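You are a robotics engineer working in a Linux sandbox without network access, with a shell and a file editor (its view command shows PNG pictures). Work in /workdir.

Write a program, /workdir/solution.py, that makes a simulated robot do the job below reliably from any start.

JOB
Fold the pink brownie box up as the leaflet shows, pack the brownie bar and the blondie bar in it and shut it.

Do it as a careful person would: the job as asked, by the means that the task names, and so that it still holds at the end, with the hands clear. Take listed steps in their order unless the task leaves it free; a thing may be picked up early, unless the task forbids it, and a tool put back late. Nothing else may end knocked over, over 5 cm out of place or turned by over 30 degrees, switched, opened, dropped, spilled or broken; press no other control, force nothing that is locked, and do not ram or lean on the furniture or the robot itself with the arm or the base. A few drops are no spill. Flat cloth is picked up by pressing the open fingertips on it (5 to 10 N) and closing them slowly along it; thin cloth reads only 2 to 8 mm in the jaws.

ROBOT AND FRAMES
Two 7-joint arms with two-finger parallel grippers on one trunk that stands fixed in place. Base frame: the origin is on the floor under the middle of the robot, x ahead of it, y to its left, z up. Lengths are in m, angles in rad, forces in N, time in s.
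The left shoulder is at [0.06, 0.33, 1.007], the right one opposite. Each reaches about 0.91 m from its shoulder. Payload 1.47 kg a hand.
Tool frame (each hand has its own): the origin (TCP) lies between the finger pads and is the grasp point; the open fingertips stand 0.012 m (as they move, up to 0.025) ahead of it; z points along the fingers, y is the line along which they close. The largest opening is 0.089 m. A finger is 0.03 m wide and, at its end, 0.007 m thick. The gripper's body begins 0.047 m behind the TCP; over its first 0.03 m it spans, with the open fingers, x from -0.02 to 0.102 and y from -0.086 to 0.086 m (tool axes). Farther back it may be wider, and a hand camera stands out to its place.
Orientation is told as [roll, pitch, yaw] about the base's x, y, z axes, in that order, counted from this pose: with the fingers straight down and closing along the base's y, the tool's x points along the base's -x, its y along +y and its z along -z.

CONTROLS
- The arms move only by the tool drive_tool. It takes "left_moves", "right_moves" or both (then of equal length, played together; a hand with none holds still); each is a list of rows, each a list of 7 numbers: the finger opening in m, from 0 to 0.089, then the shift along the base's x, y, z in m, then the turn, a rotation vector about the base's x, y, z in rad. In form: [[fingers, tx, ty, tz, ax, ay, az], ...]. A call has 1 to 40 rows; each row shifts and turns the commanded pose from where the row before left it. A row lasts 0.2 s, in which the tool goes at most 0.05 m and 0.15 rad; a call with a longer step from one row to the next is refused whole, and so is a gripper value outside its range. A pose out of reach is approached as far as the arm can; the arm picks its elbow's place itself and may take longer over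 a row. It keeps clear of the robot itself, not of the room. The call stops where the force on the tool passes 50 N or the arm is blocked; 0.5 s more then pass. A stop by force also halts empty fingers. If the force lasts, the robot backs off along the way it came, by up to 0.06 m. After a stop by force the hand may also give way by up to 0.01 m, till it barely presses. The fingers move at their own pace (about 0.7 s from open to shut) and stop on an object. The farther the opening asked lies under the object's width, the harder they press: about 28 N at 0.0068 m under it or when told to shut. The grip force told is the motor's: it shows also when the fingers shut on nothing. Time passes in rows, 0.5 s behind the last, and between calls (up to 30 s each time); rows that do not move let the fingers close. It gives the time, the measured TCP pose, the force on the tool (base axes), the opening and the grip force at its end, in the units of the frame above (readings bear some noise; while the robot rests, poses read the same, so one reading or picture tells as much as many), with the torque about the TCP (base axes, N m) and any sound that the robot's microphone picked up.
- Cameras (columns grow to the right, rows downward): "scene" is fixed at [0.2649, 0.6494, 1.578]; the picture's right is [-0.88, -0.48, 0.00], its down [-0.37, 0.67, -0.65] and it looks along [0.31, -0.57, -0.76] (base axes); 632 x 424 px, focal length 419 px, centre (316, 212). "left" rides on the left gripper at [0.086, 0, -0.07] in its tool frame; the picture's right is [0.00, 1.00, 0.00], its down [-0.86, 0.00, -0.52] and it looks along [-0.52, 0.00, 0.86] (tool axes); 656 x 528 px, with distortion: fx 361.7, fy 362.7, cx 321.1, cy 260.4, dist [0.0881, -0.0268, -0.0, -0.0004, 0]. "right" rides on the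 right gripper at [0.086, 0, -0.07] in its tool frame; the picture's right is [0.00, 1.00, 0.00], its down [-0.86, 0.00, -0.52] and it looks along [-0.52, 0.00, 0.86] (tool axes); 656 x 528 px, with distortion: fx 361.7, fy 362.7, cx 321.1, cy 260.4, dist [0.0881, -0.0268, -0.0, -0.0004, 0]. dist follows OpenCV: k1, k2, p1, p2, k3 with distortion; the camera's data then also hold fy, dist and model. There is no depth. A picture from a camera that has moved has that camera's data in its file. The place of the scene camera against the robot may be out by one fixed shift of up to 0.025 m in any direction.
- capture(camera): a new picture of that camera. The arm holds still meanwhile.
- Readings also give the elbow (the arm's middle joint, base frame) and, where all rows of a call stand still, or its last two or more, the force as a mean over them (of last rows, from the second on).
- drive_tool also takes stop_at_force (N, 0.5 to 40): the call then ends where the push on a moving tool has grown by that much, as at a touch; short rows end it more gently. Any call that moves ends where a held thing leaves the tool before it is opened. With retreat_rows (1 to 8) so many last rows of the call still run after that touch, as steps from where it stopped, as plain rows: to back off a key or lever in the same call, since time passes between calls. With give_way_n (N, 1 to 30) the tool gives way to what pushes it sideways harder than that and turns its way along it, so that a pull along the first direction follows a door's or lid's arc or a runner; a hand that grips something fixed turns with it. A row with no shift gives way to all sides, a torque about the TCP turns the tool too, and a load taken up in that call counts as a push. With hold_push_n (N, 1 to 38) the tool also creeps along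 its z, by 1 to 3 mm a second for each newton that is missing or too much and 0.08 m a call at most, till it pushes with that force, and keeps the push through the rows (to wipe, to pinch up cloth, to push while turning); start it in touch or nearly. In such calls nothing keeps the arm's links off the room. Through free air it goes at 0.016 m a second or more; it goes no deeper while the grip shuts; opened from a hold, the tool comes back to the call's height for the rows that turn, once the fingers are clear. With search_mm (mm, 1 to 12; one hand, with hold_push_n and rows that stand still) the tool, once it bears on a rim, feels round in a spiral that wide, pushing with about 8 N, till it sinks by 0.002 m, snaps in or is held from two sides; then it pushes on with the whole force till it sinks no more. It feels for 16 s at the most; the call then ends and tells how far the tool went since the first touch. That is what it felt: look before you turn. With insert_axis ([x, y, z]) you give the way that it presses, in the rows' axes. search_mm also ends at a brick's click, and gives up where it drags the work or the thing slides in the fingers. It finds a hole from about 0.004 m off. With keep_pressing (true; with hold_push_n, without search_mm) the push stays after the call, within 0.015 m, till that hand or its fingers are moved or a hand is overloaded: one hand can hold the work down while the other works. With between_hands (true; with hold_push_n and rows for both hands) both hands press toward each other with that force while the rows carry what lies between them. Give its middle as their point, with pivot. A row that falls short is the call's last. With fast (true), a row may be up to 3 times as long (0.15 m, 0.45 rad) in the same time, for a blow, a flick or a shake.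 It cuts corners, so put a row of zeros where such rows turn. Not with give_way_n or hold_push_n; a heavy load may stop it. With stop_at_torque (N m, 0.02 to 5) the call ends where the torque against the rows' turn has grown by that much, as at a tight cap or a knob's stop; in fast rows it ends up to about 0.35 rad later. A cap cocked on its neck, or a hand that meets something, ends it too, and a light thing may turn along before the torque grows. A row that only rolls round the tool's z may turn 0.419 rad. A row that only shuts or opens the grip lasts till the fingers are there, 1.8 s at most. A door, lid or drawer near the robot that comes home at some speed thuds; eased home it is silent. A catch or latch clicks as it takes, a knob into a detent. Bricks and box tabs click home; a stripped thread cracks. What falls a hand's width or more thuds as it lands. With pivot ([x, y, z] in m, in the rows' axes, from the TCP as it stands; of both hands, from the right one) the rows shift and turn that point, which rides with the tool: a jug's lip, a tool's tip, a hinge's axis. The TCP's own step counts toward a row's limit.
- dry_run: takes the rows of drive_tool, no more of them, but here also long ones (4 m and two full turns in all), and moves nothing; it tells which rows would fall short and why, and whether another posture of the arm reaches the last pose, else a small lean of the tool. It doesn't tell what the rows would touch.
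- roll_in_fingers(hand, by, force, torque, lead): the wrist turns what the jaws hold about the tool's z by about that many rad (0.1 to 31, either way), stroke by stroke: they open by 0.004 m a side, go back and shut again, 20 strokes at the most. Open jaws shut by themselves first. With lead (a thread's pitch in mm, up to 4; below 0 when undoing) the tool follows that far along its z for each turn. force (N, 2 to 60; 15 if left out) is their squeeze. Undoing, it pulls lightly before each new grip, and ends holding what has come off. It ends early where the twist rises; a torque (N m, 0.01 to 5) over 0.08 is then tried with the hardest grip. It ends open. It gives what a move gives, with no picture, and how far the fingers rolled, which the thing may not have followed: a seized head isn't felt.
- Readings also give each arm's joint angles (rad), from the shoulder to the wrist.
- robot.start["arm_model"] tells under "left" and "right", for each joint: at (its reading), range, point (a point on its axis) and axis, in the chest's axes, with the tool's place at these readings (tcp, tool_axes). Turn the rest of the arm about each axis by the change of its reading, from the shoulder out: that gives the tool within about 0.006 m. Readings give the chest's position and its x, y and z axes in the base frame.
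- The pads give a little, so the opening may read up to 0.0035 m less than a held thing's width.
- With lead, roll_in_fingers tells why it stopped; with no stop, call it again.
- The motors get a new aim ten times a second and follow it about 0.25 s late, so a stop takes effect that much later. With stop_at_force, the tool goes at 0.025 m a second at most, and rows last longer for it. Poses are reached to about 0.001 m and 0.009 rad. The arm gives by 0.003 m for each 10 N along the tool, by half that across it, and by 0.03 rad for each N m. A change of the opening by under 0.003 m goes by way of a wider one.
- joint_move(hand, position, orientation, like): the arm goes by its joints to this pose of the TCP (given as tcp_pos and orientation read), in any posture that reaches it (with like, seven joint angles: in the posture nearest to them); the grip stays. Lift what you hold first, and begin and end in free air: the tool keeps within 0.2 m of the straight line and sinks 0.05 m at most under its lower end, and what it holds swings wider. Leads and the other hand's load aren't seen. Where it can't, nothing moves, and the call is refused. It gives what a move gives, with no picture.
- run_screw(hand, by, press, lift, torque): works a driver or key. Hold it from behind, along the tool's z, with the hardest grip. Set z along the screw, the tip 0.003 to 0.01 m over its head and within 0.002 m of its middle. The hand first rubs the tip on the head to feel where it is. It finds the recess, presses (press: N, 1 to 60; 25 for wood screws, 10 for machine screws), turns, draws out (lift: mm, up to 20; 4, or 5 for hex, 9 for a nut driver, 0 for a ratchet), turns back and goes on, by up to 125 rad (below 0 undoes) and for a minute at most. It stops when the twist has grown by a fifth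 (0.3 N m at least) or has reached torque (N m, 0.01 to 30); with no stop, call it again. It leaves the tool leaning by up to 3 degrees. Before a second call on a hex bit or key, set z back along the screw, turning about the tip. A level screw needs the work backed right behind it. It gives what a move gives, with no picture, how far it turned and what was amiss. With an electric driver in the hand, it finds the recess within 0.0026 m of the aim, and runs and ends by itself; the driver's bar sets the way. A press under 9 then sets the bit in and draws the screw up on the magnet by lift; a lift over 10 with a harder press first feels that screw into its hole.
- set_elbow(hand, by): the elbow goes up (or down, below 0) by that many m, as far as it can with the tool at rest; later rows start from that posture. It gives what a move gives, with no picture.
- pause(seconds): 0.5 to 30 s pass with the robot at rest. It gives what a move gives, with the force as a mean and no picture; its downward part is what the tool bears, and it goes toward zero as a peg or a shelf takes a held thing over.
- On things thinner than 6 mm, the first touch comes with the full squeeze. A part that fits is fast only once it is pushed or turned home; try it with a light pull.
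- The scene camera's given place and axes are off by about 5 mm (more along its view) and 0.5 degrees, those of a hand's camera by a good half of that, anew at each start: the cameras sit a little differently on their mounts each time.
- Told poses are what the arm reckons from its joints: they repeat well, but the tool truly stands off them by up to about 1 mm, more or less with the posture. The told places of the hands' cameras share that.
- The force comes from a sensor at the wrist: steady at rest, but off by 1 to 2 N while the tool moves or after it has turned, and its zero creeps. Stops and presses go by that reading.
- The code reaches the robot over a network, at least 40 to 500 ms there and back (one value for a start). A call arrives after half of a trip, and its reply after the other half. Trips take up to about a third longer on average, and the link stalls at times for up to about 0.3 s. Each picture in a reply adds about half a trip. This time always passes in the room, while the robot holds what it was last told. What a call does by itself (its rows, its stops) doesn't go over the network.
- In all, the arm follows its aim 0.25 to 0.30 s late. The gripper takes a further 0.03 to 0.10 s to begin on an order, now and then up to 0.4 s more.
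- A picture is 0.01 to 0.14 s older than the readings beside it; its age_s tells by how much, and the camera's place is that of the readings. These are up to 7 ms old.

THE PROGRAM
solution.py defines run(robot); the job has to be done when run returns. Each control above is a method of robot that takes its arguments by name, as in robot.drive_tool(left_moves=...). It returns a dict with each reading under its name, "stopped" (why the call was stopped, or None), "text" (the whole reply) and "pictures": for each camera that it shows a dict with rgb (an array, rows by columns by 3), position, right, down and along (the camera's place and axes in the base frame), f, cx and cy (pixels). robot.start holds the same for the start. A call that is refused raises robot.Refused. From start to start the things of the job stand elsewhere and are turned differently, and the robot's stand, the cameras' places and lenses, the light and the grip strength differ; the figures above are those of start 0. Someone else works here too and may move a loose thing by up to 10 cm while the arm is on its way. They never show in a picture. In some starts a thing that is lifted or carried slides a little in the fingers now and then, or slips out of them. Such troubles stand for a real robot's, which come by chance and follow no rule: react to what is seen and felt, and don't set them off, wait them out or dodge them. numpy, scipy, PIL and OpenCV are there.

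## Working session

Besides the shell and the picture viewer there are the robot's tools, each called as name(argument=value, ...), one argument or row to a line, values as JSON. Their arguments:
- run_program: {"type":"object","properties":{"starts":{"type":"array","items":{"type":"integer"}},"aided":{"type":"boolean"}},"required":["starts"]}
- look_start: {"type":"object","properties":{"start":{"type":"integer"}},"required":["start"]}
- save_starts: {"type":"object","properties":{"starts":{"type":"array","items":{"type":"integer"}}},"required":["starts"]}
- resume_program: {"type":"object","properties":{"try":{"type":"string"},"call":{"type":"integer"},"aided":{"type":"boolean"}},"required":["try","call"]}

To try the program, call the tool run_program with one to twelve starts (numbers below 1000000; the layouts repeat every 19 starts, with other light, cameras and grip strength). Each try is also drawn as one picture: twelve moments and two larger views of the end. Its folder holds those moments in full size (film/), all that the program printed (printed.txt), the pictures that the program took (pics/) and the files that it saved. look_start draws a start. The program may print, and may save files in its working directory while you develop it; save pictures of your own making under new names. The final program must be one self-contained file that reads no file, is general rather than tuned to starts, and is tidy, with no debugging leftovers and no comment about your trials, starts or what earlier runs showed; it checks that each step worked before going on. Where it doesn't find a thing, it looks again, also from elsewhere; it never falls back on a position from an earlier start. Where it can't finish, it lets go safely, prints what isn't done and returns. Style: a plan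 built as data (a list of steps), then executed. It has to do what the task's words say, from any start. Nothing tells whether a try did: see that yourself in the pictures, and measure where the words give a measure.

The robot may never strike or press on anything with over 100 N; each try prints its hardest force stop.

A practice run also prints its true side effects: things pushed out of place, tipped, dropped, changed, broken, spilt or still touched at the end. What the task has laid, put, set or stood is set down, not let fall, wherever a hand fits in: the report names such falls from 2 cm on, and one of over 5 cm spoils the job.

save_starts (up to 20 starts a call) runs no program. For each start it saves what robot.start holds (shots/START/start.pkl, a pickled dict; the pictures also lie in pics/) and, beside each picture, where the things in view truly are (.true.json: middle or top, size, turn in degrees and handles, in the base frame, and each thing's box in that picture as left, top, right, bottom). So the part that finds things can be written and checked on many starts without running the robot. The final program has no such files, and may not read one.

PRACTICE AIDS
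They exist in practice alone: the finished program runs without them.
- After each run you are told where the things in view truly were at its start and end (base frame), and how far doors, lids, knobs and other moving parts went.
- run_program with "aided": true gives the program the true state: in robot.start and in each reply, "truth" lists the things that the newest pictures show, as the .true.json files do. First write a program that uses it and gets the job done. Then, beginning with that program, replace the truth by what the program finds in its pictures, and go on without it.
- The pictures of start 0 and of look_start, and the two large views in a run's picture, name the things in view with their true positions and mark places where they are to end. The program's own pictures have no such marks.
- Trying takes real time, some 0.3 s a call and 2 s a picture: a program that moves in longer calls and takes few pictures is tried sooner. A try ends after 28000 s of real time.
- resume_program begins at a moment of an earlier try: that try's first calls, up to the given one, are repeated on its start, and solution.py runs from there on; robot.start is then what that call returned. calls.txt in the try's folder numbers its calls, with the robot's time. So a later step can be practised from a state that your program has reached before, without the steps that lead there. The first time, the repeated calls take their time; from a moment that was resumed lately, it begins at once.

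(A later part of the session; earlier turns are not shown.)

```bash
cd /workdir; cat dev/parts/p4_job.py | sed -n 1,420p
```

```text
# ---------------------------------------------------------------- the job

READY = {"left": (vec(410, 200, 0), (1.3, -0.3, -0.8, 2.0, 0.0, 1.3, -2.6)),
         "right": (vec(410, -200, 0), (0.1, -0.3, 0.3, 2.0, 0.0, 1.3, -2.6))}
PARKED = {"left": Pose(vec(0, 170, 225), ACROSS, 60), "right": Pose(vec(-20, -130, 170), turn(Z, -20), 60)}
TRAY_SPOT = resting_pose(0, 35, lean(Y, 15) * ACROSS)
EASIEST_X = 490.0
UPRIGHT_REACH = 690.0
PAD_GIVE = 0.05
SQUEEZE = 8.0


class Job:
    """The skills, and what is known of the things."""

    def __init__(self, robot):
        self.rig = Rig(robot)
        self.cameras = {name: Camera() for name in ("scene", *HANDS)}
        self.box = make_box()
        self.bars = {name: make_bar(name) for name in ("brownie", "blondie")}
        self.ceiling = max(self.rig.pose(hand).tip[2] for hand in HANDS)
        self.table_edge = self.leaflet = self.slab = self.place = None
        self.rolled = self.locked = False
        self.lifted = set()

    # ---- moving

    def go(self, **ways):
        self.rig.go(self.box.frame, **ways)
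        for hand in ways:
            if self.pose(hand).tip[2] > 62 and not self.pose(hand).push.any():
                self.rig.arms[hand].settle(self.rig.reply)

    def pose(self, hand):
        return self.rig.pose(hand, self.box.frame)

    def over(self, hand, goal, height):
        """Waypoints up to the height and across to above the goal."""
        here = self.pose(hand)
        return [here.moved(0 * Z), here.moved(Z * max(0, height - here.tip[2])), goal.moved(Z * max(0, height - goal.tip[2]))]

    def hop(self, hand, goal, height):
        return self.over(hand, goal, height) + [goal]

    def park(self, aside=0):
        self.rise(110)
        for hand, way in (("right", -1), ("left", 1)):
            spot = PARKED[hand].moved(vec(0, way, 0.5) * aside)
            above = spot.moved((self.pose(hand).tip - spot.tip) * (1, 1, 0))
            self.go(**{hand: [above, spot] if hand == "left" else [spot]})
            self.rig.restore_posture(hand)

    def let_go(self):
        """Ends all pushing and opens fingers that grip something."""
        self.rig.carrying = False
        for hand in HANDS:
            pose, opening = self.pose(hand), self.rig.opening(hand)
            self.go(**{hand: [pose.moved(0 * Z, gap=min(88.9, opening + 16) if opening > pose.gap + 1.5 else pose.gap)] * 2})

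    def rise(self, height):
        self.go(**{hand: self.over(hand, self.pose(hand), height)[:2] for hand in HANDS})

    def hold(self, hand, spot, force, height=70):
        """Presses the card down at the spot."""
        here = self.pose(hand)
        if not here.push.any() or np.linalg.norm(here.tip - spot.tip) > 6:
            self.go(**{hand: self.over(hand, spot, height)})
            self.look()
            self.go(**{hand: pressing(spot, force)})

    # ---- looking

    def views(self, *names):
        links = np.vstack([arm.links() for arm in self.rig.arms.values()])
        return [View(self.cameras[name], self.rig.robot.capture(camera=name)["pictures"][name], links)
                for name in names or self.cameras]

    def see(self, *guesses):
        return track(self.box, self.views(), *guesses)

    def look(self, *guesses):
        """Makes sure in the middle of a step that the box is where and how it is thought to be."""
        before = self.box.frame
        if not self.see(*guesses):
            raise Trouble("the box does not look as it should")
        if apart(before, self.box.frame) > 15:
            raise Trouble("the box has moved")

    def regain(self, *guesses):
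        """Finds the box from above, with the hands out of the way."""
        for aside in (0, 90):
            self.park(aside)
            if self.see(*guesses):
                return
        raise Trouble("the box is not to be seen")

    def seek(self, bar):
        """Finds a bar that is not where it was thought to be."""
        for shift in (vec(0, 0, 190), vec(-90, 90, 190), vec(60, -110, 190)):
            spot = Pose(np.clip(self.slab.origin + shift, (380, -300, 0), (640, 0, 2000)), turn(Z, -20), 88.9)
            self.go(right=self.over("right", spot.within(self.box.frame), 110))
            if find_bar(bar, self.views(), 320):
                return
        raise Trouble(f"the {bar.name} is not to be seen")

    def survey(self):
        """Finds the blank, the table, the leaflet and the bars, and learns how the cameras sit."""
        rig, box = self.rig, self.box
        self.glance()
        middle = box.frame.out(vec(0, 60, 200)) - 45 * X
        middle[0] = max(middle[0], 410)
        aside = Pose(vec(min(middle[0], 560), middle[1] - 310, middle[2]), turn(Z, -20), 88.9)
        around = []
        for yaw in (20, 110, 200, 290):
            rig.go(BASE, left=[Pose(middle, turn(Z, yaw), 88.9)], right=[aside])
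            around += self.views("left")
            if yaw > 90:
                rig.restore_posture("left")
        others = self.views("right", "scene")
        box.state.update(search(box, around[-1:], 120, range(-30, 31, 3))[1])
        calibrate(box, around, {"x": 30, "y": 30, "z": 30, "yaw": 5})
        self.touch_table()
        calibrate(box, around, {"x": 10, "y": 10, "yaw": 2})
        for view in others:
            calibrate(box, [view], {})
        self.table_edge = find_table_edge(box, around[1:])
        self.leaflet = find_leaflet(box, around + others)
        self.slab = Frame(box.frame.origin + vec(0, -250, SLAB[2] + BAR_HEIGHT / 2), 0.0)
        for bar in self.bars.values():
            bar.state.update(zip("xyz", self.slab.origin))
            if not find_bar(bar, around + others, 320):
                self.seek(bar)
        brownie, blondie = (bar.frame for bar in self.bars.values())
        self.slab = Frame((brownie.origin + blondie.origin) / 2, brownie.yaw)

    def glance(self):
        """Brings the arms into their working posture and finds the blank roughly."""
        self.rise(self.ceiling - self.box.state["z"])
        for width in (1.0, 1.7):
            for hand, (point, posture) in READY.items():
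                self.rig.swing(hand, Pose(point * (1, width, 1) + self.ceiling * Z, UPRIGHT, 88.9), posture)
            self.cameras = {name: Camera() for name in self.cameras}
            if any(find_blank(self.box, *self.views(name)) > 0.55 for name in self.cameras):
                return
        raise Trouble("the blank is not to be seen")

    def touch_table(self):
        """Takes the table's height from a fingertip that presses on the blank."""
        spot = resting_pose(0, 40, ACROSS)
        self.go(left=[spot.moved(25 * Z)])
        unloaded = self.rig.force("left")[2]
        for depth in range(4, 20, 3):
            self.go(left=[spot.moved(-depth * Z, step=6)])
            force = self.rig.force("left")[2] - unloaded
            if force > 5:
                self.box.state["z"] = self.rig.tip("left")[2] - CARD + PAD_GIVE * force
                self.go(left=[spot.moved(25 * Z)])
                return
        raise Trouble("the table is not where it was seen")

    # ---- placing the box

    def choose_place(self, yaw, least_y, front, overhang):
        """A frame for the box that both hands reach: on the table, short of the leaflet and with the front
        clear of the bars' slab. The near edge, this far out, lies well on or well off the table."""
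        x = max(self.table_edge + 85, min(EASIEST_X, self.leaflet - 195))
        if abs(x - overhang - self.table_edge) < 8:
            x = self.table_edge + overhang - 10
        slab = np.vstack([bar.frame.out(ground(0 * Z, 70, 10)[2:-2].reshape(-1, 3)) for bar in self.bars.values()])
        for y in np.arange(least_y, 320, 5):
            place = Frame(vec(x, y, self.box.state["z"]), yaw)
            across, along, _ = place.into(slab).T
            if np.all(along < np.interp(np.abs(across), *front)):
                break
        return place

    def place_blank(self):
        self.place = self.choose_place(-8, 150, ((85, 135, 150), (-205, -160, 300)), 118)
        self.bring()

    def place_tray(self):
        self.place = self.choose_place(-2, 100, ((95, 150, 170), (-105, -60, 300)), 102)
        self.bring()

    def bring(self):
        """Slides the box to its place."""
        for tolerance in (14, 14, 18, 22, 26, 35):
            if apart(self.box.frame, self.place) < tolerance:
                return
            if self.locked:
                self.pull()
            else:
                self.drag()
            self.box.state.update(zip("xyz", self.place.origin), yaw=self.place.yaw)
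            self.rise(110)
            if not self.see():
                self.regain()
        raise Trouble("the box does not slide into place")

    def drag(self):
        """Slides the blank under the pressing fingertips of both hands."""
        frame, flat = self.box.frame, self.box.state["near side"] < 10
        inboard = np.clip(self.table_edge + 35 - frame.out(155 * Y)[0], 0, 50)
        spots = {"right": resting_pose(0, -105 if flat else -5, turn(Z, -20 - max(0, frame.yaw)) * lean(-Y, 15 if flat else 8)),
                 "left": resting_pose(inboard, 155, ACROSS)}
        self.go(**{hand: self.over(hand, spot, 30 if flat else 100) for hand, spot in spots.items()})
        self.look()
        self.go(**{hand: pressing(spot, 12) for hand, spot in spots.items()})
        self.rig.go(BASE, **{hand: carried(self.pose(hand), self.box.frame, self.place, 1.2) for hand in HANDS})

    def pull(self):
        """Slides the tray by its front wall."""
        grip = Pose(vec(0, -78, 30), UPRIGHT, 30)
        self.go(left=self.over("left", PARKED["left"], 225), right=self.over("right", grip, 70))
        self.look()
        self.go(right=[grip, replace(grip, gap=6), replace(grip, gap=6)])
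        way = carried(self.pose("right"), self.box.frame, self.place)
        self.rig.go(BASE, right=way + way[-1:] * 2 + [replace(way[-1], gap=30)] * 2)

    # ---- folding

    def stroke(self, hand, panel, stations):
        """Runs a stroke while the other hand braces the card against it; gives the force at its end."""
        hold, poses = self.pose(OTHER[hand]), panel.stroke(stations)
        brace = [replace(hold, push=hold.push[2] * Z - 0.6 * (pose.push @ panel.inward) * panel.inward) for pose in poses]
        self.go(**{hand: poses, OTHER[hand]: brace})
        return self.rig.force(hand)

    def pry(self, part, panel):
        """Raises a short panel off the table by the friction of a pad pushed against its edge."""
        for squeeze in (14, 14, 18):
            if self.box.state[part] > 12:
                return
            self.go(left=[panel.pad(*touch_edge(0)[0])])
            loaded = self.stroke("left", panel, touch_edge(squeeze) + [(angle, -2, 0, 8, squeeze, 0.31 * squeeze) for angle in (14, 60)])
            free = self.stroke("left", panel, [(60, 0, 0, 8, 0, 0), (50, 10, 0, 8, 0, 0), (22, 12, 0, 8, 0, 0)])
            self.look({part: 24 if np.linalg.norm(loaded - free) > 2 else 0})
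        if self.box.state[part] <= 12:
            raise Trouble("its edge does not come off the table")

    def crease(self, panel, angle, seconds, release):
        """Bends a half-raised panel to the angle, holds it there and eases it back; it keeps about half of the bend."""
        stations = [(22, 10, 9, 8, 0, 0), (22, 0, 9, 8, 0, 0), (40, -1, 9, 8, 3, 3), (70, 0, 9, 8, 0, 4)]
        self.stroke("left", panel, stations + [(angle, 0, 9, 5, 0, 4)] * (1 + seconds * 5))
        self.go(left=[panel.pad(now, 0, 9, 5, 0, 0) for now in np.linspace(angle - 15, release, 6)]
                + [panel.pad(release, 0, 9, 5, 0, 0).moved(45 * Z)])

    def fold_side(self, side):
        panel = Panel(vec(76, 22, 0) * (side, 1, 1), -side * X, 46, ACROSS)
        self.go(left=self.over("left", panel.pad(*touch_edge(0)[0]), 70))
        self.hold("right", resting_pose(-35 * side, -22, lean(-Y, 30)), 28, 25)
        self.pry(SIDES[side] + " side", panel)
        self.crease(panel, 135, 6, 54)

    def fold_ear(self, side, end):
        """Sweeps an ear of a raised side round and holds it bent back, so that it stays square."""
        hand, wrist = ("left", ALONG) if end > 0 else ("right", UPRIGHT)

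        def at(angle, off=0.0):
            along, normal = vec(-side * sin(angle), end * cos(angle), 0), vec(side * cos(angle), end * sin(angle), 0)
            stand_off = HALF + off + np.abs(normal) @ vec(15, 7, 0)
            return Pose(vec(80 * side, 78 * end, 16) + np.interp(angle, (0, 60), (45, 34)) * along + stand_off * normal,
                        lean(end * Y, 12) * wrist, 0.0)
        self.go(**{hand: self.over(hand, at(0, 14), 70)})
        if end > 0:
            self.hold("right", resting_pose(0, -35, lean(-Y, 25)), 15, 25)
        else:
            self.hold("left", TRAY_SPOT, 25)
        sweep = [at(angle) for angle in np.linspace(0, 163, 14)]
        self.go(**{hand: [at(0, 14)] * 2 + sweep + sweep[-1:] * 18})
        self.go(**{hand: [at(angle) for angle in (145, 120, 95, 70)] + [at(70).moved(55 * Z)]})

    def raise_front(self):
        panel = Panel(-81.5 * Y, Y, 99.5, UPRIGHT)
        self.go(right=self.over("right", panel.pad(*touch_edge(0)[0]), 90))
        self.hold("left", TRAY_SPOT, 25)
        if self.box.state["front wall"] < 20:
            self.go(right=[panel.pad(*touch_edge(0)[0])])
            self.stroke("right", panel, touch_edge(7) + [(6, -2, 0, 8, 7, 0.4), (17, -3, 0, 8, 7, 1), (2, -2, 0, 8, 7, 0), (2, 6, 0, 8, 0, 0)])
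            self.stroke("right", panel, touch_edge(5) + [(15, -3, 2, 25, 5, 1), (40, -3, 9, 25, 0, 2)])
        else:
            self.stroke("right", panel, [(15, 12, 9, 25, 0, 0), (20, -3, 9, 25, 0, 0), (40, -3, 9, 25, 0, 2)])
        self.stroke("right", panel, [(45, -3, 9, 25, 0, 2), (55, -2, 9, 20, 0, 2), (75, -2, 9, 8, 0, 2)] + [(94, -2, 9, 8, 0, 2)] * 8)
        self.go(right=[panel.pad(now, 0, 9, 8, 0, 0) for now in np.linspace(80, 35, 4)] + [panel.pad(35, 0, 9, 8, 0, 0).moved(58 * Z)])

    def lock_front(self):
        """Makes the front a double wall round the ears and presses its tabs home."""
        if not self.clicks():
            self.roll_inner_wall()
            self.seat_tabs()
        for x in (0, -42, 42):
            top = Pose(vec(x, -76, 51), UPRIGHT, 0)
            self.go(right=self.over("right", top, 60) + [replace(top, push=-force * Z, step=4) for force in (3, 8, 14, 22, 32, 32, 32)])
            if self.clicks() >= 2:
                break
        self.go(right=[top.moved(30 * Z)], left=self.over("left", self.pose("left"), 85))
        if not self.clicks():
            raise Trouble("the tabs did not click")
        self.locked = True

    def clicks(self):
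        return self.rig.heard.count("click")

    def press_ears(self):
        """Bears on the back ears, which brings the sides upright and the front ears down under the wall's top."""
        ears = Pose(vec(0, 82, 52), ACROSS, 88.9, step=6)
        self.go(left=self.hop("left", ears.moved(12 * Z), 75))
        self.go(left=[ears, replace(ears, push=-6 * Z), Pose(vec(0, 82, 43), ACROSS, 77, -6 * Z, 5),
                      Pose(vec(0, 82, 36.5), ACROSS, 77, -11 * Z, 5)])
        self.look({"near side": 91, "far side": 91})

    def roll_inner_wall(self):
        """Stands the front wall up and rolls the inner wall over the ears. Halfway the left hand leaves them
        for the floor, since the sides, pressed in, would keep the wall's top from taking its full crease."""
        wall, bend = self.box.state["front wall"], np.clip(self.box.state["wall top"] + self.box.state["inner wall"], 0, 70)
        if self.rolled:
            self.hold("left", TRAY_SPOT, 20)
            front = Panel(-81.5 * Y, Y, 49, UPRIGHT, 88.0, 44.0)
            way = front.stroke([(max(14, wall - 15), 14, 9, 20, 0, 0), (max(20, wall), 2, 9, 20, 0, 0), (90, 0, 9, 30, 0, 0)])
            way += [replace(front, gap=56.0, lead=28.0).pad(90, 0, 9, 30, 0, 0)]
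        else:
            self.press_ears()
            way = [rolling_pose(wall - 14, max(0, bend - 25), 18)] + [rolling_pose(now, bend) for now in np.linspace(wall, 90, 6)]
            way += [rolling_pose(90, now) for now in np.linspace(bend, 90, 10)]
        self.go(right=self.hop("right", way[0], 110) + way[1:])
        if not self.rolled:
            self.go(left=self.over("left", TRAY_SPOT, 64) + pressing(TRAY_SPOT, 12))
        for bends in ((110, 120, 130), (140,) + (150,) * 20):
            self.go(right=[rolling_pose(90, now) for now in bends])
        self.rolled = True

    def seat_tabs(self):
        """Pinches the double wall shut, then rocks it while pressing down, which draws the tabs into their slots."""
        for station in ((-49, 12, 4), (-52, 6, 8), (-56, 6, 8), (-60, 8, 8, 0), (-66, 9, 8, 0), (-72, 10, 6, 0), (-74, 10, 0, 0), (-74, 7, 0, 0)):
            self.go(right=[pinching_pose(*station)])
        closed = self.rig.opening("right") < 14
        for station in ((7, 0, 0, 10), (6, 6, 0, 12), (5, 10, 0, 12)) if closed else ():
            self.go(right=[pinching_pose(-74, *station)])
        self.go(right=[Pose(vec(0, -78, 9), UPRIGHT, 24), Pose(vec(0, -86, 12), UPRIGHT, 60)])
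        self.go(right=[Pose(vec(0, -86, 75), UPRIGHT, 60)])
        self.box.state.update({"front wall": 90.0, "wall top": 90.0, "inner wall": 90.0})
        self.look(*[] if self.clicks() else [{"front wall": 90}, {"front wall": 52, "wall top": 50, "inner wall": 66}])
        if self.box.state["front wall"] < 78:
            raise Trouble("the tabs did not find their slots")

    def fold_wing(self, side):
        """Bends a wing only to upright: it has to stay springy, since its friction is what keeps the lid shut."""
        panel = Panel(vec(71.8 * side, 235, 0), -side * X, 37.9, ACROSS)
        self.make_way(panel)
        self.hold("right", resting_pose(35, 190, lean(-Y, 30)) if side < 0 else resting_pose(-10, 185, turn(Z, -25) * lean(-Y, 30)), 28, 75)
        self.pry(SIDES[side] + " wing", panel)
        self.crease(panel, 92, 0, 37)

    def make_way(self, panel):
        """Draws the right hand back over the tray and takes the left one to a panel of the lid."""
        self.go(right=self.over("right", Pose(vec(0, np.clip(self.pose("right").tip[1], 0, 90), 80), lean(-Y, 20), 0), 75))
        self.go(left=self.over("left", panel.pad(*touch_edge(0)[0]), 70))

    def fold_flap(self):
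        panel = Panel(282.3 * Y, -Y, 39.2, ALONG)
        self.make_way(panel)
        self.hold("right", resting_pose(0, 190, lean(-Y, 30)), 28, 75)
        self.pry("flap", panel)
        panel = replace(panel, gap=0.0, lead=-6.5)
        self.go(left=self.hop("left", panel.pad(22, 10, 9, 8, 0, 0), 32))
        self.crease(panel, 152, 5, 84)

    def raise_back(self):
        """Starts the back wall's crease by turning the lid at its near wing, then pushes the lid over."""
        lid = Panel(81.5 * Y, -Y, 201, ACROSS, 0.0, -15.0)

        def on_wing(angle, gap):
            point = lid.hinge + vec(-71.8 - 0.3 * gap, 0, HALF) + 115 * lid.radial(angle) + 14 * lid.tangent(angle)
            return Pose(point, lean(Y, 20 - angle) * ACROSS, gap)
        self.hold("right", resting_pose(0, 10, lean(-Y, 25)), 10, 75)
        firmly = [replace(self.pose("right"), push=-25 * Z)]
        if self.box.state["back wall"] < 20:
            self.go(left=self.hop("left", on_wing(0, 48), 70))
            self.go(left=[on_wing(0, gap) for gap in range(48, -1, -8)])
            self.go(left=[on_wing(angle, 0) for angle in (0, *range(0, 55, 6))] + [on_wing(54, 0)] * 15, right=firmly)
            self.go(left=[on_wing(angle, 0) for angle in (46, 38, 30)] + [on_wing(30, 48)])
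        self.get_behind(lid)
        self.go(right=firmly)
        self.stroke("left", lid, [(11, 15, 22, 25, 0, 0), (11, 1, 22, 25, 0, 0), (55, 1, 25, 25, 0, 0), (80, 0, 25, 25, 0, 0)])
        self.stroke("left", lid, [(80, 0, 25, 25, 0, 0)] + [(104, 0, 25, 25, 0, 0)] * 20)
        self.go(left=[lid.pad(now, 3, 25, 25, 0, 0) for now in range(90, 15, -10)])

    def get_behind(self, lid):
        """Takes the left hand round to the outside of the lid."""
        _, along, height = self.pose("left").tip
        self.go(left=self.hop("left", lid.pad(11, 15, 22, 25, 0, 0), 0 if along > 260 and height < 50 else max(135, height)))

    # ---- packing and shutting

    def grip_on(self, bar):
        """The right hand's pose round a bar, in the bar's frame; for a far bar it leans toward the shoulder."""
        frame = bar.frame
        toward = (self.rig.arms["right"].points[1] * 1e3 - frame.origin) * (1, 1, 0)
        tilt = np.clip((np.linalg.norm(toward) - UPRIGHT_REACH) / 4.5, 0, 25)
        rot = lean(toward, tilt) * turn(Z, (frame.yaw + 195) % 180 - 195)
        return Pose(frame.origin - (4 - 0.3 * tilt) * Z, rot, 70).within(frame)

    def pack(self, name):
        bar = self.bars[name]
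        if bar.name in self.lifted and self.packed(bar):
            return
        grip = self.pick_up(bar)
        source = grip.out_of(bar.frame)
        try:
            self.put_in(bar, grip)
        except Trouble:
            if self.rig.carrying and self.holds_bar():
                self.go(right=self.over("right", source.within(self.box.frame), 70))
                self.set_down(source.within(self.box.frame))
            raise
        if not self.packed(bar):
            raise Trouble("the bar does not lie in the box")
```

```bash
cd /workdir; cat dev/parts/p4_job.py | sed -n 420,600p; cat dev/parts/p3_fold.py; cat dev/m1.py dev/main.py dev/mk.py; cat dev/parts/dbg.py
```

```text
    def pick_up(self, bar):
        """Grips the bar where it is seen from just above; gives the grip in the bar's frame."""
        for _ in range(4):
            before = bar.frame
            self.go(right=self.over("right", self.grip_on(bar).out_of(before).within(self.box.frame), 80))
            if not find_bar(bar, self.views(), 320):
                self.seek(bar)
            elif apart(before, replace(bar.frame, yaw=before.yaw)) < 40:
                break
        on_slab = np.all(np.abs(self.slab.into(bar.frame.origin))[:2] < SLAB[:2] / 2)
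        bar.state["z"] = self.box.state["z"] + BAR_HEIGHT / 2 + (SLAB[2] if on_slab else CARD if self.inside(bar) else 0)
        grip = replace(self.grip_on(bar), gap=58 if self.inside(bar) else 70)
        free = self.rig.force("right")[2]
        self.rig.go(bar.frame, right=[grip.moved(60 * Z), replace(grip, step=20)])
        if self.rig.force("right")[2] > free + 4:
            raise Trouble("the fingers have landed on something")
        grip = replace(grip, gap=BAR_WIDTHS[bar.name] - SQUEEZE)
        self.rig.go(bar.frame, right=[grip] * 5)
        self.lifted.add(bar.name)
        if not self.holds_bar():
            raise Trouble("the bar is not in the fingers")
        self.rig.carrying = True
        return grip

    def holds_bar(self):
        return 1.5 < self.rig.opening("right") - self.pose("right").gap < SQUEEZE + 4

    def put_in(self, bar, grip):
        """Carries the bar low over the table, then over the wall, and lays it in the free half of the box."""
        other = self.other_than(bar)
        side = -1 if self.inside(other) and self.box.frame.into(other.frame.origin)[0] > 0 else 1
        turned = np.degrees(grip.rot.as_euler("zyx")[0])
        bed = grip.out_of(Frame(vec(30 * side, 0, CARD + BAR_HEIGHT / 2), -90 + 180 * round(turned / 180)))
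        start = self.pose("right").moved(28 * Z)
        short = max(0, 1 - 145 / np.abs(start.tip[:2]).max())
        brink = start.moved(short * (bed.tip - start.tip) * (1, 1, 0))
        self.go(right=[start, brink])
        self.look()
        free = self.rig.force("right")[2]
        self.go(right=[bed.moved((brink.tip - bed.tip) * (1, 1, 0) + 57 * Z)] * 2 + [bed.moved(57 * Z)] * 2 + [bed.moved(30 * Z, step=14)])
        if self.rig.force("right")[2] > free + 4:
            raise Trouble("something is in the bar's way")
        self.look()
        self.set_down(bed)

    def set_down(self, bed):
        """Lowers the bar until it is borne, and lets it go."""
        free = self.rig.force("right")[2]
        for height in (10, 0):
            self.go(right=[bed.moved(height * Z, step=4 + height)])
            if self.rig.force("right")[2] > free + 4:
                break
        self.rig.carrying = False
        self.go(right=[replace(self.pose("right"), gap=53)] * 2)

    def other_than(self, bar):
        return next(each for each in self.bars.values() if each is not bar)

    def inside(self, bar):
        return np.abs(self.box.frame.into(bar.frame.origin)).max() < 60

    def packed(self, bar):
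        """Looks into the box. The bar has to lie in it and, if it is the first, to leave one half free."""
        self.go(right=self.over("right", Pose(vec(0, -40, 130), turn(Z, -20), 88.9), 80))
        self.rig.restore_posture("right")
        before = dict(bar.state)
        bar.state.update(zip("xyz", self.box.frame.out((CARD + BAR_HEIGHT / 2) * Z)))
        if not find_bar(bar, self.views("right"), 60) or not self.inside(bar):
            bar.state = before
            return False
        across = self.box.frame.into(bar.points())[:, 0]
        return self.inside(self.other_than(bar)) or across.min() > -4 or across.max() < 4 or np.abs(across).max() > 66

    def shut_lid(self):
        """Brings the lid over with both wings squeezed in, tucks the flap behind the front wall and presses it home."""
        back = Panel(vec(64, 81.5, 0), -Y, 201, ACROSS, 76.0, -15.0)
        lid = replace(back, hinge=vec(64, 81.5, 48), length=153)
        slanted = lean(-Y, 25)
        self.get_behind(back)
        self.hold("right", Pose(vec(0, -73, 52.5), slanted, 0), 20, 80)
        self.stroke("left", back, [(11, 15, 22, 25, 0, 0), (14, 2, 22, 25, 0, 0), (30, 1, 25, 25, 0, 0), (90, 0, 33, 25, 0, 0)])
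        self.stroke("left", lid, [(90, 0, 33, 25, 0, 0), (122, 0, 33, 28, 0, 0)])
        self.go(left=[cupping_pose(122, 100)],
                right=self.over("right", Pose(vec(-125, -75, 80), lean(-Y, 10), 0), 80) + [poking_pose(122, 120).moved(0 * Z), poking_pose(122, 100)])
        self.look({"back wall": 90, "lid": 31})
        squeeze = [(122, 90, 1), (122, 80, 4), (122, 73, 7), (122, 67.5, 11), (122, 67.5, 11)]
        lower = [(angle, 67.5, 11) for angle in range(126, 159, 4)]
        for stations in (squeeze, lower, [(158, 90)]):
            self.go(left=[cupping_pose(*station) for station in stations], right=[poking_pose(*station) for station in stations])
        self.look({"lid": 67, "near wing": 88, "far wing": 88})
        self.go(left=[cupping_pose(163, 90, 0, 5)], right=[Pose(vec(-110, -105, 70), UPRIGHT, 0), Pose(vec(0, -105, 57), slanted, 0)])
        self.go(right=[Pose(vec(0, -76, 56), slanted, 0, step=8)])
        self.go(left=[cupping_pose(170, 90, 0, 5)], right=[Pose(vec(0, -79, 56), slanted, 0, step=1)])
        self.go(right=[Pose(vec(0, -130, 80), turn(Z, -15) * slanted, 0)])
        for angle in (175, 180, 182):
            self.go(left=[cupping_pose(angle, 90, 0, 5)])
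        self.park()


# ---------------------------------------------------------------- the plan

@dataclass
class Step:
    """A skill with its arguments. For each part that it folds: the angle to be expected, and the least that will do."""
    title: str
    skill: object
    arguments: tuple = ()
    folds: dict = field(default_factory=dict)


PLAN = [
    Step("find the blank and the bars", Job.survey),
    Step("slide the blank to where both hands reach it", Job.place_blank),
    Step("fold the near side up", Job.fold_side, (-1,), {"near side": (78, 64)}),
    Step("fold the far side up", Job.fold_side, (1,), {"far side": (78, 64)}),
    Step("turn the far back ear in", Job.fold_ear, (1, 1), {"far back ear": (90, 70)}),
    Step("turn the near back ear in", Job.fold_ear, (-1, 1), {"near back ear": (90, 70)}),
    Step("turn the far front ear in", Job.fold_ear, (1, -1), {"far front ear": (90, 65)}),
    Step("turn the near front ear in", Job.fold_ear, (-1, -1), {"near front ear": (90, 65)}),
    Step("fold the front wall up", Job.raise_front, (), {"front wall": (44, 30)}),
    Step("roll the inner wall over and lock it", Job.lock_front, (), {"front wall": (90, 82)}),
    Step("slide the tray to where both hands reach the lid", Job.place_tray),
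    Step("fold the near wing up", Job.fold_wing, (-1,), {"near wing": (45, 32)}),
    Step("fold the far wing up", Job.fold_wing, (1,), {"far wing": (45, 32)}),
    Step("fold the flap up", Job.fold_flap, (), {"flap": (92, 76)}),
    Step("fold the back wall up", Job.raise_back, (), {"back wall": (41, 28), "lid": (6, -20)}),
    Step("pack the brownie bar", Job.pack, ("brownie",)),
    Step("pack the blondie bar", Job.pack, ("blondie",)),
    Step("shut the lid", Job.shut_lid, (), {"back wall": (90, 80), "lid": (90, 84), "near wing": (90, 70), "far wing": (90, 70)}),
]
ATTEMPTS = 4


def carry_out(job, step):
    """Does the step and checks it; after a trouble it finds the box anew and tries again. Tells whether it worked."""
    state = job.box.state
    stages = [{part: state[part] + share * (angle - state[part]) for part, (angle, _) in step.folds.items()}
              for share in (1, 0, 0.3, 0.7)][:4 if step.folds else 1]

    def unfolded():
        return [part for part, (_, least) in step.folds.items() if job.box.state[part] < least]
    for attempt in range(ATTEMPTS):
        try:
            if job.place and (attempt or apart(job.box.frame, job.place) > 45):
                job.let_go()
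                job.regain(*stages[1:] + stages[:1])
                job.bring()
            step.skill(job, *step.arguments)
            if step.folds and (not job.see(*stages[:2]) or unfolded()):
                job.regain(*stages)
            if not unfolded():
                return True
            print(f"{step.title}: the {unfolded()[0]} has not stayed folded")
        except (Trouble, job.rig.robot.Refused) as trouble:
            print(f"{step.title}: {trouble}")
    return False


def run(robot):
    job = Job(robot)
    for number, step in enumerate(PLAN):
        if not carry_out(job, step):
            with suppress(Trouble, robot.Refused):
                job.let_go()
                job.rise(110)
            print("Not done:", "; ".join(step.title for step in PLAN[number:]))
            return
    print("The box is folded, packed and shut.")


# ---------------------------------------------------------------- folding

ACROSS = turn(Z, 270)
ALONG = turn(Z, 180)
UPRIGHT = Rotation.identity()
OTHER = {"left": "right", "right": "left"}


@dataclass
class Panel:
    hinge: np.ndarray
    inward: np.ndarray
    length: float
    wrist: Rotation
    gap: float = 30.0
    lead: float = 15.0

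    def radial(self, angle):
        return -self.inward * cos(angle) + Z * sin(angle)

    def tangent(self, angle):
        return self.inward * sin(angle) + Z * cos(angle)

    def pad(self, angle, beyond, drop, tilt, squeeze, lift):
        """The pose with the outer pad against the free edge, its tip dropped below that edge."""
        tilted = lean(-self.inward, tilt)
        edge = self.hinge + HALF * Z + (self.length + beyond) * self.radial(angle) - HALF * self.tangent(angle)
        corner = edge - drop * self.radial(max(angle, 90 - tilt))
        return Pose(corner + tilted.apply(self.inward) * self.lead, tilted * self.wrist, self.gap,
                    lift * self.tangent(angle) - squeeze * self.radial(angle))

    def stroke(self, stations):
        """One pose per row through the stations, each given as the arguments of pad."""
        stations, poses = np.array(stations, float), [self.pad(*stations[0])]
        for last, goal in zip(stations, stations[1:]):
            count = max(1, int(np.ceil(np.max(np.abs(goal - last) / vec(6, 5, 5, 6, 7, 7)))))
            poses += [self.pad(*station) for station in np.linspace(last, goal, count + 1)[1:]]
        return poses


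def touch_edge(squeeze):
    return [(0, 9, -6, 8, 0, 0), (0, 9, -1, 8, 0, 0), (0, 5, 0, 8, 0, -3), (0, 0, 0, 8, 2, -3),
            (0, -2, 0, 8, squeeze, -3), (0, -2, 0, 8, squeeze, -3), (0, -2, 0, 8, squeeze, 0)]


def rolling_pose(wall, bend, beyond=0.0):
    """The inner fingertip on the inner wall, for a front wall at this angle with this bend over its top."""
    def along(angle):
        return vec(0, -cos(angle), sin(angle))
    tilt, radius = np.interp(bend, (90, 160), (20, 0)), np.interp(bend, (0, 70, 180), (34, 41, 39)) + beyond
    tilted, outward = lean(-Y, tilt), along(wall + bend - 90)
    stand_off = HALF - np.min(tilted.apply([[0, 0, 0], [0, 4, 0], [0, 7, 1.5]]) @ outward)
    corner = (vec(0, -81.5, HALF) + 48 * along(wall) + 7 * along(wall + np.interp(bend, (0, 88, 110, 135), (0, 70, 70, 105)))
              + radius * along(wall + bend) + stand_off * outward)
    gap = 56.0 if bend < 95 else (corner[1] + 83.5) / cos(tilt)
    return Pose(corner - tilted.apply(Y) * gap / 2, tilted, gap)


def pinching_pose(y, z, tilt, told=None, press=0.0):
    """The inner fingertip at this place by the inner wall's foot, the outer finger behind the front wall."""
    tilted, gap = lean(Y, tilt), (y + 83 + 38 * sin(tilt)) / cos(tilt)
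    return Pose(vec(0, y, z) - tilted.apply(Y) * gap / 2, tilted, gap if told is None else told, -press * Z)


def on_lid(angle, pose):
    """Carries a pose, given from the shut lid's hinge, along with the lid; it is shut at 180 degrees."""
    swing = turn(X, angle - 180)
    return replace(pose, tip=vec(0, 81.5, HALF + 48) + swing.apply(pose.tip), rot=swing * pose.rot)


def cupping_pose(angle, x, force=0, pitch=30):
    """The open left hand with one fingertip on the lid's outside and the other against the far wing."""
    rot = turn(Y, 16) * turn(X, pitch)
    return on_lid(angle, Pose(vec(x, -120, -19.5) + rot.apply([-38, 15, 0]), rot * ACROSS, 76, -force * X, 20))


def poking_pose(angle, x, force=0):
    """The shut right hand against the near wing."""
    rot = turn(Y, -16) * turn(X, 45)
    return on_lid(angle, Pose(vec(-x, -110, -19.5) - rot.apply(15 * X), rot, 0, force * X, 20))


def resting_pose(x, y, rot):
    """The shut fingertips on card that lies flat."""
    return Pose(vec(x, y, CARD - 0.5 + np.abs(rot.inv().apply(Z)) @ vec(15, 4, 0)), rot, 0.0)


def pressing(spot, force):
    return [spot.moved(8 * Z), spot.moved(Z, step=4), replace(spot, push=-force * Z)]


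def apart(first, second):
    """How far the box's rim travels between two of its frames (mm)."""
    return np.linalg.norm(first.origin - second.origin) + 3 * abs(first.yaw - second.yaw)


def carried(pose, start, goal, share=1.0):
    """The way of a pose that is fixed to the box while the box slides from one frame to the other."""
    return [pose.out_of(Frame(start.origin + part * (goal.origin - start.origin), start.yaw + part * (goal.yaw - start.yaw)))
            for part in np.linspace(0, share, int(apart(start, goal) / 9) + 2)[1:]]
def run(robot):
    job=make(robot); job.rolled=True
    job.go(right=[pinching_pose(*s) for s in ((-49,12,4),(-52, 6, 8), (-56, 6, 8), (-60, 8, 8, 0), (-66, 9, 8, 0)) for _ in range(4)])
    job.go(right=[Pose(vec(0, -78, 9), UPRIGHT, 24), Pose(vec(0, -86, 12), UPRIGHT, 60)])
    job.go(right=[Pose(vec(0, -86, 75), UPRIGHT, 60)])
    job.box.state.update({"front wall": 90.0, "wall top": 90.0, "inner wall": 90.0})
    job.look({"front wall": 90}, {"front wall": 52, "wall top": 50, "inner wall": 66})
    job.let_go(); job.regain({"front wall": 44},{"front wall": 58}); job.bring()
    play(job,PLAN[9:10])
ATTEMPTS=1
def run(robot):
    play(make(robot),PLAN)
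# usage: mk.py main.py [try call]  -> solution.py (debug build; with resume state)
import sys,glob,pickle,re
s=''.join(open(f).read() for f in sorted(glob.glob('/workdir/dev/parts/p[0-8]*.py')))+open('/workdir/dev/parts/dbg.py').read()
R=None
class Frame:
    def __init__(s,origin,yaw): s.o,s.y=origin,yaw
    def __repr__(s): return f"Frame(vec(*{s.o}),{float(s.y)})"
import numpy as np
array=list; inf=1e9
if len(sys.argv)>2:
    d=glob.glob(f'/workdir/runs/{sys.argv[2]}*')[0]
    R=[x for x in map(eval,open(d+'/joints.txt')) if x['call']==int(sys.argv[3])][-1]
    R={k:R[k] for k in('cmd','job','call')}
    R['arm_model']=pickle.load(open('/workdir/shots/%d/start.pkl'%(int(d.split('start')[-1])%19),'rb'))['arm_model']
open('/workdir/solution.py','w').write(s+f'RESUME={R!r}\n'+open(sys.argv[1]).read())


np.set_printoptions(precision=1,suppress=True,linewidth=200)
import sys,pickle
SH={'left side':'LS','right side':'RS','left front ear':'LFE','right front ear':'RFE','left back ear':'LBE','right back ear':'RBE','front wall':'FW','wall top':'WT','inner wall':'IW','back wall':'BW','lid':'LID','left lid wing':'LW','right lid wing':'RW','lid flap':'FL'}
def LOG(*a): print(*a,file=open('log.txt','a'))
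def truth(rig): return {t['name']:t for t in rig.reply.get('truth',[])}
def true_frame(rig):
    T=truth(rig); b=T.get('pink brownie box')
    if b is None: return None
    M={'left side':(-76.2,0.4),'right side':(76.2,0.4),'front wall':(0,-81.5),'back wall':(0,81.5)}
    P=[(M[k],T['pink brownie box '+k]['pivot'][:2]) for k in M if 'pink brownie box '+k in T]+[((0,0),b['centre'][:2])]
    a=np.array([complex(*p[0]) for p in P]); c=np.array([complex(*p[1]) for p in P])*1e3
    y=np.degrees(np.angle(np.sum((c-c.mean())*np.conj(a-a.mean())))) if len(P)>2 else b['yaw']
    y=np.clip(y,b['yaw']-.5,b['yaw']+.5); o=c.mean()-a.mean()*np.exp(1j*np.radians(y))
    return Frame(vec(o.real,o.imag,783.8),float(y))
_seen={}; _job=[]; _calls=[0]; _pics={}
def jobstate(j):
    fl=lambda d:{k:float(v) for k,v in d.items()}
    return dict(box=fl(j.box.state),bars={n:fl(b.state) for n,b in j.bars.items()},cams={n:(c.mount.tolist(),None if c.white is None else c.white.tolist()) for n,c in j.cameras.items()},
      place=j.place and (j.place.origin.tolist(),float(j.place.yaw)),rest={k:(v.item() if hasattr(v,'item') else v) for k,v in vars(j).items() if k not in('rig','box','bars','cameras','place')})
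def logstate(rig,hands,tag):
    frame=_job[0].box.frame
    T=truth(rig); o=f"{rig.reply['t']:.0f} #{_calls[0]} {tag} "+' '.join(f"{h[0]}{rig.tip(h,frame)}g{rig.opening(h):.0f} F{rig.force(h,frame).round()}" for h in hands)
    for h in HANDS:
        if h not in hands and rig.arms[h].pose.push.any(): o+=f" {h[0]}F{rig.force(h,frame).round()}"
        if rig.reply[h+'_elbow'][2]<1.02: o+=f" ELBOW{h[0]}{rig.reply[h+'_elbow'][2]}"
    f=true_frame(rig)
    if f and T['pink brownie box']['tilt']>1: o+=f" tilt{T['pink brownie box']['tilt']}"
    if f and 'pink brownie box back wall' not in T and 'pink brownie box lid' in T:
        t=T['pink brownie box lid']; c=f.into(vec(*t['centre'])*1e3); a=np.radians(t['now'])
        T['pink brownie box back wall']={'now':float(np.degrees(np.arctan2(c[2]-1.4,c[1]-81.5)-np.arctan2(76.5*np.sin(a),48+76.5*np.cos(a))))}
    for k,v in SH.items():
        t=T.get('pink brownie box '+k)
        if t and abs(t['now']-_seen.get(v,0))>1.5: _seen[v]=t['now']; o+=f" {v}={t['now']:.0f}"
    LOG(re.sub(r'\.(?=[ \]])|(?<=[ \[]) +| +(?=\])','',o),*[l[:150] for l in rig.reply['text'].split('\n') if not l.startswith(('t:','stops so','left_','right_','left joints','right joints','chest','truth'))])
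    open('joints.txt','a').write(repr({**{k:v for k,v in rig.reply.items() if k not in('text','pictures','arm_model')},'tag':tag,'call':_calls[0],'job':jobstate(_job[0]),'cmd':{h:(a.tcp.tolist(),a.rot.as_rotvec().tolist(),a.pose.tip.tolist(),float(a.pose.gap),a.pose.push.tolist()) for h,a in rig.arms.items()}})+'\n')
_go=Rig.go
def _logged(self,frame,**ways):
    f=sys._getframe(1)
    if f.f_code.co_name=='go': f=f.f_back
    try: _go(self,frame,**ways)
    finally: logstate(self,[h for h in HANDS if h in ways],f.f_code.co_name)
Rig.go=_logged
_views=Job.views
def _saved(self,*names):
    _pics.clear(); v=_views(self,*names); f=true_frame(self.rig)
    open('looks.txt','a').write(repr(dict(call=_calls[0],tag=sys._getframe(1).f_code.co_name,pics=dict(_pics),q={h:a.joints.tolist() for h,a in self.rig.arms.items()},job=jobstate(self),expected=[{k:float(v) for k,v in g.items()} for g in sys._getframe(1).f_locals.get('guesses',())],
       true=f and [*f.origin.tolist(),f.yaw],angles=dict(_seen),bars={k:t for k,t in truth(self.rig).items() if k.endswith(' bar')}))+'\n'); return v
Job.views=_saved
def poserr():
    j=_job[0]; f=true_frame(j.rig); g=j.box.frame
    return f"at{g.origin}{g.yaw:.1f}"+(f" ERR{f.into(g.origin)}{g.yaw-f.yaw:.1f}" if f else '')
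_track=track
_fit=fit; _fits=[]
def fit(*a,**k):
    r=_fit(*a,**k); _fits.append((int(r[0].sum()),int(r[1].sum()))); return r
def track(box,views,*g):
    _fits.clear(); r=_track(box,views,*g); LOG('  SEE',poserr(),{k:round(box.state[k]) for k in (g[0] if g else ())},'' if r else 'NOFIT',_fits[1::2]); return r
_find_bar=find_bar
def find_bar(bar,*a):
    r=_find_bar(bar,*a); t=truth(_job[0].rig).get(bar.name+' bar')
    LOG('  BAR',bar.name,r,bar.frame.origin,round(bar.frame.yaw),t and f"ERR{bar.frame.origin-vec(*t['centre'])*1e3}{(bar.frame.yaw-t['yaw']+90)%180-90:.0f} tilt{t['tilt']}"); return r
class Counted:
    def __init__(s,r): s._r=r; s.start=dict(r.start); s.Refused=r.Refused
    def __getattr__(s,k):
        def f(**kw):
            _calls[0]+=1
            if k=='capture': _pics[kw['camera']]=_calls[0]
            return getattr(s._r,k)(**kw)
        return f
def make(robot):
    robot=Counted(robot)
    if RESUME: robot.start.setdefault('arm_model',RESUME['arm_model']); _calls[0]=RESUME['call']
    job=Job(robot); _job.append(job)
    if RESUME:
        for h,a in job.rig.arms.items():
            c=RESUME['cmd'][h]; a.tcp=vec(*c[0]); a.rot=Rotation.from_rotvec(c[1]); a.pose=Pose(vec(*c[2]),a.rot,c[3],vec(*c[4]))
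        s=RESUME['job']; job.box.state=s['box']; vars(job).update(s['rest']); job.place=s['place'] and Frame(vec(*s['place'][0]),s['place'][1])
        for n in job.bars: job.bars[n].state=s['bars'][n]
        job.cameras={n:Camera(vec(*m),np.float32(w)) for n,(m,w) in s['cams'].items()}
    return job
_carry=carry_out
def carry_out(job,step):
    LOG('STEP',PLAN.index(step),step.title); r=_carry(job,step)
    if r and step is PLAN[0]: LOG('  SURVEY',poserr(),'edge',round(job.table_edge),'leaflet',round(min(job.leaflet,9999)),*[c.mount for c in job.cameras.values()])
    return r
_print=print
def LOG(*a): _print(*a,file=open('log.txt','a'))
def print(*a): _print(*a); LOG('TROUBLE' if ':' in a[0] else 'DONE',a[0].split(':')[-1] or 'GAVE UP')
def play(job,steps):
    for step in steps:
        if not carry_out(job,step): job.let_go(); job.rise(110); print('Not done:',step.title); return
    print('done')
```

```bash
cd /workdir; cat dev/parts/p1_motion.py; cd dev; cat all.sh; sh all.sh x
```

```text
import re
import numpy as np
import cv2
from contextlib import suppress
from dataclasses import dataclass, field, replace
from scipy.spatial.transform import Rotation

HANDS = ("left", "right")
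X, Y, Z = np.eye(3)


class Trouble(Exception):
    """A step that did not work."""


def vec(*values):
    return np.array(values, float)


def turn(axis, degrees):
    return Rotation.from_rotvec(np.radians(degrees) * axis)


def cos(degrees):
    return np.cos(np.radians(degrees))


def sin(degrees):
    return np.sin(np.radians(degrees))


def lean(toward, degrees):
    """Tips an upright hand's body toward a level direction."""
    return turn(np.cross(Z, toward) / np.linalg.norm(toward), degrees)


@dataclass
class Frame:
    """A level frame: its origin in the base frame (mm) and its yaw (degrees)."""
    origin: np.ndarray
    yaw: float

    @property
    def rot(self):
        return turn(Z, self.yaw)

    def out(self, points):
        return self.origin + self.rot.apply(points)

    def into(self, points):
        return self.rot.inv().apply(points - self.origin)


BASE = Frame(np.zeros(3), 0.0)


# ---------------------------------------------------------------- motion

@dataclass
class Pose:
    """A waypoint: the point midway between the fingertips (mm), the turn from fingers-down,
    the opening (mm), the force to exert there (N) and the longest step per row (mm)."""
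    tip: np.ndarray
    rot: Rotation
    gap: float
    push: np.ndarray = field(default_factory=lambda: np.zeros(3))
    step: float = 35.0

    def moved(self, shift, **changes):
        return replace(self, tip=self.tip + shift, **{"push": np.zeros(3), "step": 35.0, **changes})

    def out_of(self, frame):
        return replace(self, tip=frame.out(self.tip), rot=frame.rot * self.rot, push=frame.rot.apply(self.push))

    def within(self, frame):
        back = frame.rot.inv()
        return replace(self, tip=frame.into(self.tip), rot=back * self.rot, push=back.apply(self.push))


def tip_length(gap):
    """How far the fingertips stand ahead of the TCP: the fingers swing on 55 mm links."""
    return np.sqrt(55.0 ** 2 - (gap / 2 - 8.95) ** 2) - 30.0


class Arm:
    """One arm: its kinematics, its springiness and the pose that it was last told."""
    JOINT_STIFFNESS = vec(1600, 1150, 800, 900, 1500, 650, 1500)
    GIVE_ALONG, GIVE_ACROSS = 0.26, 0.19

    def __init__(self, name, start):
        model = start["arm_model"][name]
        chest, axes = vec(*start["chest position"]), np.array(start["chest axes"])
        self.name = name
        self.zero = np.array(model["at"])
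        self.limits = np.array(model["range"])
        self.points = chest + np.array(model["point"]) @ axes
        self.axes = np.array(model["axis"]) @ axes
        self.axes /= np.linalg.norm(self.axes, axis=1)[:, None]
        self.tool_point = chest + np.array(model["tcp"]) @ axes
        self.tool_axes = (np.array(model["tool_axes"]) @ axes).T
        self.joints, self.unloaded = self.zero, vec(*start[name + "_wrist_force"])
        self.adopt(start, float(np.clip(start[name + "_gripper_width"] * 1e3, 0, 88.9)))

    def measured(self, reply):
        return vec(*reply[self.name + "_tcp_pos"]) * 1e3, Rotation.from_euler("xyz", reply[self.name + "_orientation"])

    def adopt(self, reply, gap):
        """Takes the measured pose, less the arm's give under its load, as the commanded one."""
        tcp, self.rot = self.measured(reply)
        self.tcp = tcp - self.compliance() @ (reply[self.name + "_wrist_force"] - self.unloaded)
        self.pose = Pose(tcp - self.rot.apply(Z) * tip_length(gap), self.rot, gap)
        self.readings = 0

    def settle(self, reply):
        """A stop leaves the commanded pose in doubt; the mean of the readings in free air tells it."""
        tcp, rot = self.measured(reply)
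        self.unloaded = vec(*reply[self.name + "_wrist_force"])
        self.readings += 1
        self.tcp = self.tcp + (tcp - self.tcp) / self.readings
        self.rot = Rotation.from_rotvec((rot * self.rot.inv()).as_rotvec() / self.readings) * self.rot

    def forward(self, joints):
        """The TCP (m), the tool's axes, the joints' points and the Jacobian."""
        rot, shift, points, axes = np.eye(3), np.zeros(3), [], []
        turns = Rotation.from_rotvec(self.axes * (joints - self.zero)[:, None]).as_matrix()
        for point, axis, own in zip(self.points, self.axes, turns):
            points.append(rot @ point + shift)
            axes.append(rot @ axis)
            shift, rot = shift + rot @ (point - own @ point), rot @ own
        tcp, points, axes = rot @ self.tool_point + shift, np.array(points), np.array(axes)
        return tcp, rot @ self.tool_axes, points, np.vstack([np.cross(axes, tcp - points).T, axes.T])

    def links(self):
        """Points along the arm from the shoulder to the gripper's body (mm)."""
        tcp, axes, points, _ = self.forward(self.joints)
        chain = np.vstack([points, tcp - 0.1 * axes[:, 2]]) * 1e3
        return np.linspace(chain[:-1], chain[1:], 9).reshape(-1, 3)

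    def compliance(self):
        """How far the tool gives under a force, in mm per N."""
        _, axes, _, jacobian = self.forward(self.joints)
        along = np.outer(axes[:, 2], axes[:, 2])
        return (1e3 * jacobian[:3] / self.JOINT_STIFFNESS @ jacobian[:3].T
                + self.GIVE_ALONG * along + self.GIVE_ACROSS * (np.eye(3) - along))

    def sample(self, waypoints):
        """Cuts the way through the waypoints into one pose per row."""
        poses, last = [], self.pose
        for goal in waypoints:
            swing = (goal.rot * last.rot.inv()).as_rotvec()
            count = max(1, int(np.ceil(max(np.linalg.norm(goal.tip - last.tip) / goal.step,
                                           np.linalg.norm(goal.push - last.push) / 10,
                                           np.linalg.norm(swing) / 0.125, abs(goal.gap - last.gap) / 24))))
            for part in np.arange(1, count + 1) / count:
                poses.append(Pose(last.tip + part * (goal.tip - last.tip),
                                  Rotation.from_rotvec(part * swing) * last.rot,
                                  last.gap + part * (goal.gap - last.gap),
                                  last.push + part * (goal.push - last.push), goal.step + 1))
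            last = goal
        return poses

    def rows(self, poses):
        """The rows for these poses; a push is made by aiming past the touch by the arm's give."""
        give, rows = self.compliance(), []
        for pose in poses:
            tcp = pose.tip + pose.rot.apply(Z) * tip_length(pose.gap) + give @ pose.push
            row = [pose.gap / 1e3, *(tcp - self.tcp) / 1e3, *(pose.rot * self.rot.inv()).as_rotvec()]
            rows.append([float(value) for value in row])
            self.tcp, self.rot, self.pose = tcp, pose.rot, pose
        return rows


class Rig:
    """Both arms, driven through waypoints."""

    def __init__(self, robot):
        self.robot = robot
        self.reply = robot.start
        self.arms = {hand: Arm(hand, robot.start) for hand in HANDS}
        self.heard = ""
        self.carrying = False
        self.note(robot.start)

    def note(self, reply):
        self.reply = reply
        self.heard += reply["text"]
        for hand, arm in self.arms.items():
            arm.joints = vec(*reply[hand + "_joint angles"])

    def pose(self, hand, frame=BASE):
        return self.arms[hand].pose.within(frame)

    def force(self, hand, frame=BASE):
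        return frame.rot.inv().apply(self.reply[hand + "_wrist_force"])

    def opening(self, hand):
        return self.reply[hand + "_gripper_width"] * 1e3

    def tip(self, hand, frame=BASE):
        """The measured point midway between the fingertips."""
        tcp, rot = self.arms[hand].measured(self.reply)
        return frame.into(tcp - rot.apply(Z) * tip_length(self.opening(hand)))

    def go(self, frame, **ways):
        """Moves each named hand through its waypoints, given in the frame; the other keeps its pose and push."""
        ways = {hand: [pose.out_of(frame) for pose in ways.get(hand, ())] for hand in HANDS}
        while any(ways.values()):
            tracks = {hand: arm.sample(ways[hand]) or [arm.pose] for hand, arm in self.arms.items()}
            total = max(map(len, tracks.values()))
            for track in tracks.values():
                track += [track[-1]] * (total - len(track))
            done = min(40, total)
            self.note(self.robot.drive_tool(**{hand + "_moves": self.arms[hand].rows(track[:done])
                                               for hand, track in tracks.items()}))
            stop = self.reply["stopped"] or " ".join(re.findall(r"\w+ hand out of reach", self.reply["text"]))
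            if stop:
                row = re.search(r"row (\d+)", stop)
                done = min(int(row.group(1)) if row else done, total - 1)
                for hand, arm in self.arms.items():
                    arm.adopt(self.reply, tracks[hand][done].gap)
                if "left the tool" not in stop or self.carrying:
                    raise Trouble(stop)
            ways = {hand: track[done:] for hand, track in tracks.items()}

    def swing(self, hand, pose, like):
        """Goes by the joints to a pose in free air, in the posture nearest to the given one."""
        arm = self.arms[hand]
        tcp = pose.tip + pose.rot.apply(Z) * tip_length(arm.pose.gap)
        self.note(self.robot.joint_move(hand=hand, position=(tcp / 1e3).tolist(),
                                        orientation=pose.rot.as_euler("xyz").tolist(), like=list(like)))
        arm.adopt(self.reply, arm.pose.gap)
        if self.reply["stopped"]:
            raise Trouble(self.reply["stopped"])
        arm.tcp, arm.rot, arm.pose, arm.readings = tcp, pose.rot, replace(pose, gap=arm.pose.gap), 10

    def restore_posture(self, hand):
        """Undoes the elbow's drift. The left one belongs on top; the right one a little inward, which leaves its wrist room to turn."""
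        arm = self.arms[hand]
        drift = arm.joints[2] - 0.45
        if hand == "left":
            self.note(self.robot.set_elbow(hand=hand, by=0.2))
        elif abs(drift) > 0.3:
            self.swing(hand, arm.pose, (arm.joints + drift * vec(1, 0, -1, 0, 0, 0, 0)).tolist())
export OMP_NUM_THREADS=1 OPENBLAS_NUM_THREADS=1; cd /workdir/dev; (python3 reach.py 'range(0,10)' $1 > /tmp/a.txt 2>&1 &  python3 reach.py 'range(10,19)' $1 >/tmp/b.txt 2>&1; wait; cat /tmp/a.txt /tmp/b.txt) | sed 's/\[\[.*\]\]//' | awk 'NF>2'
6 380  8front:rj7=13
11 380  0urvey:lj7=7
12 382  8front:rj7=15
```

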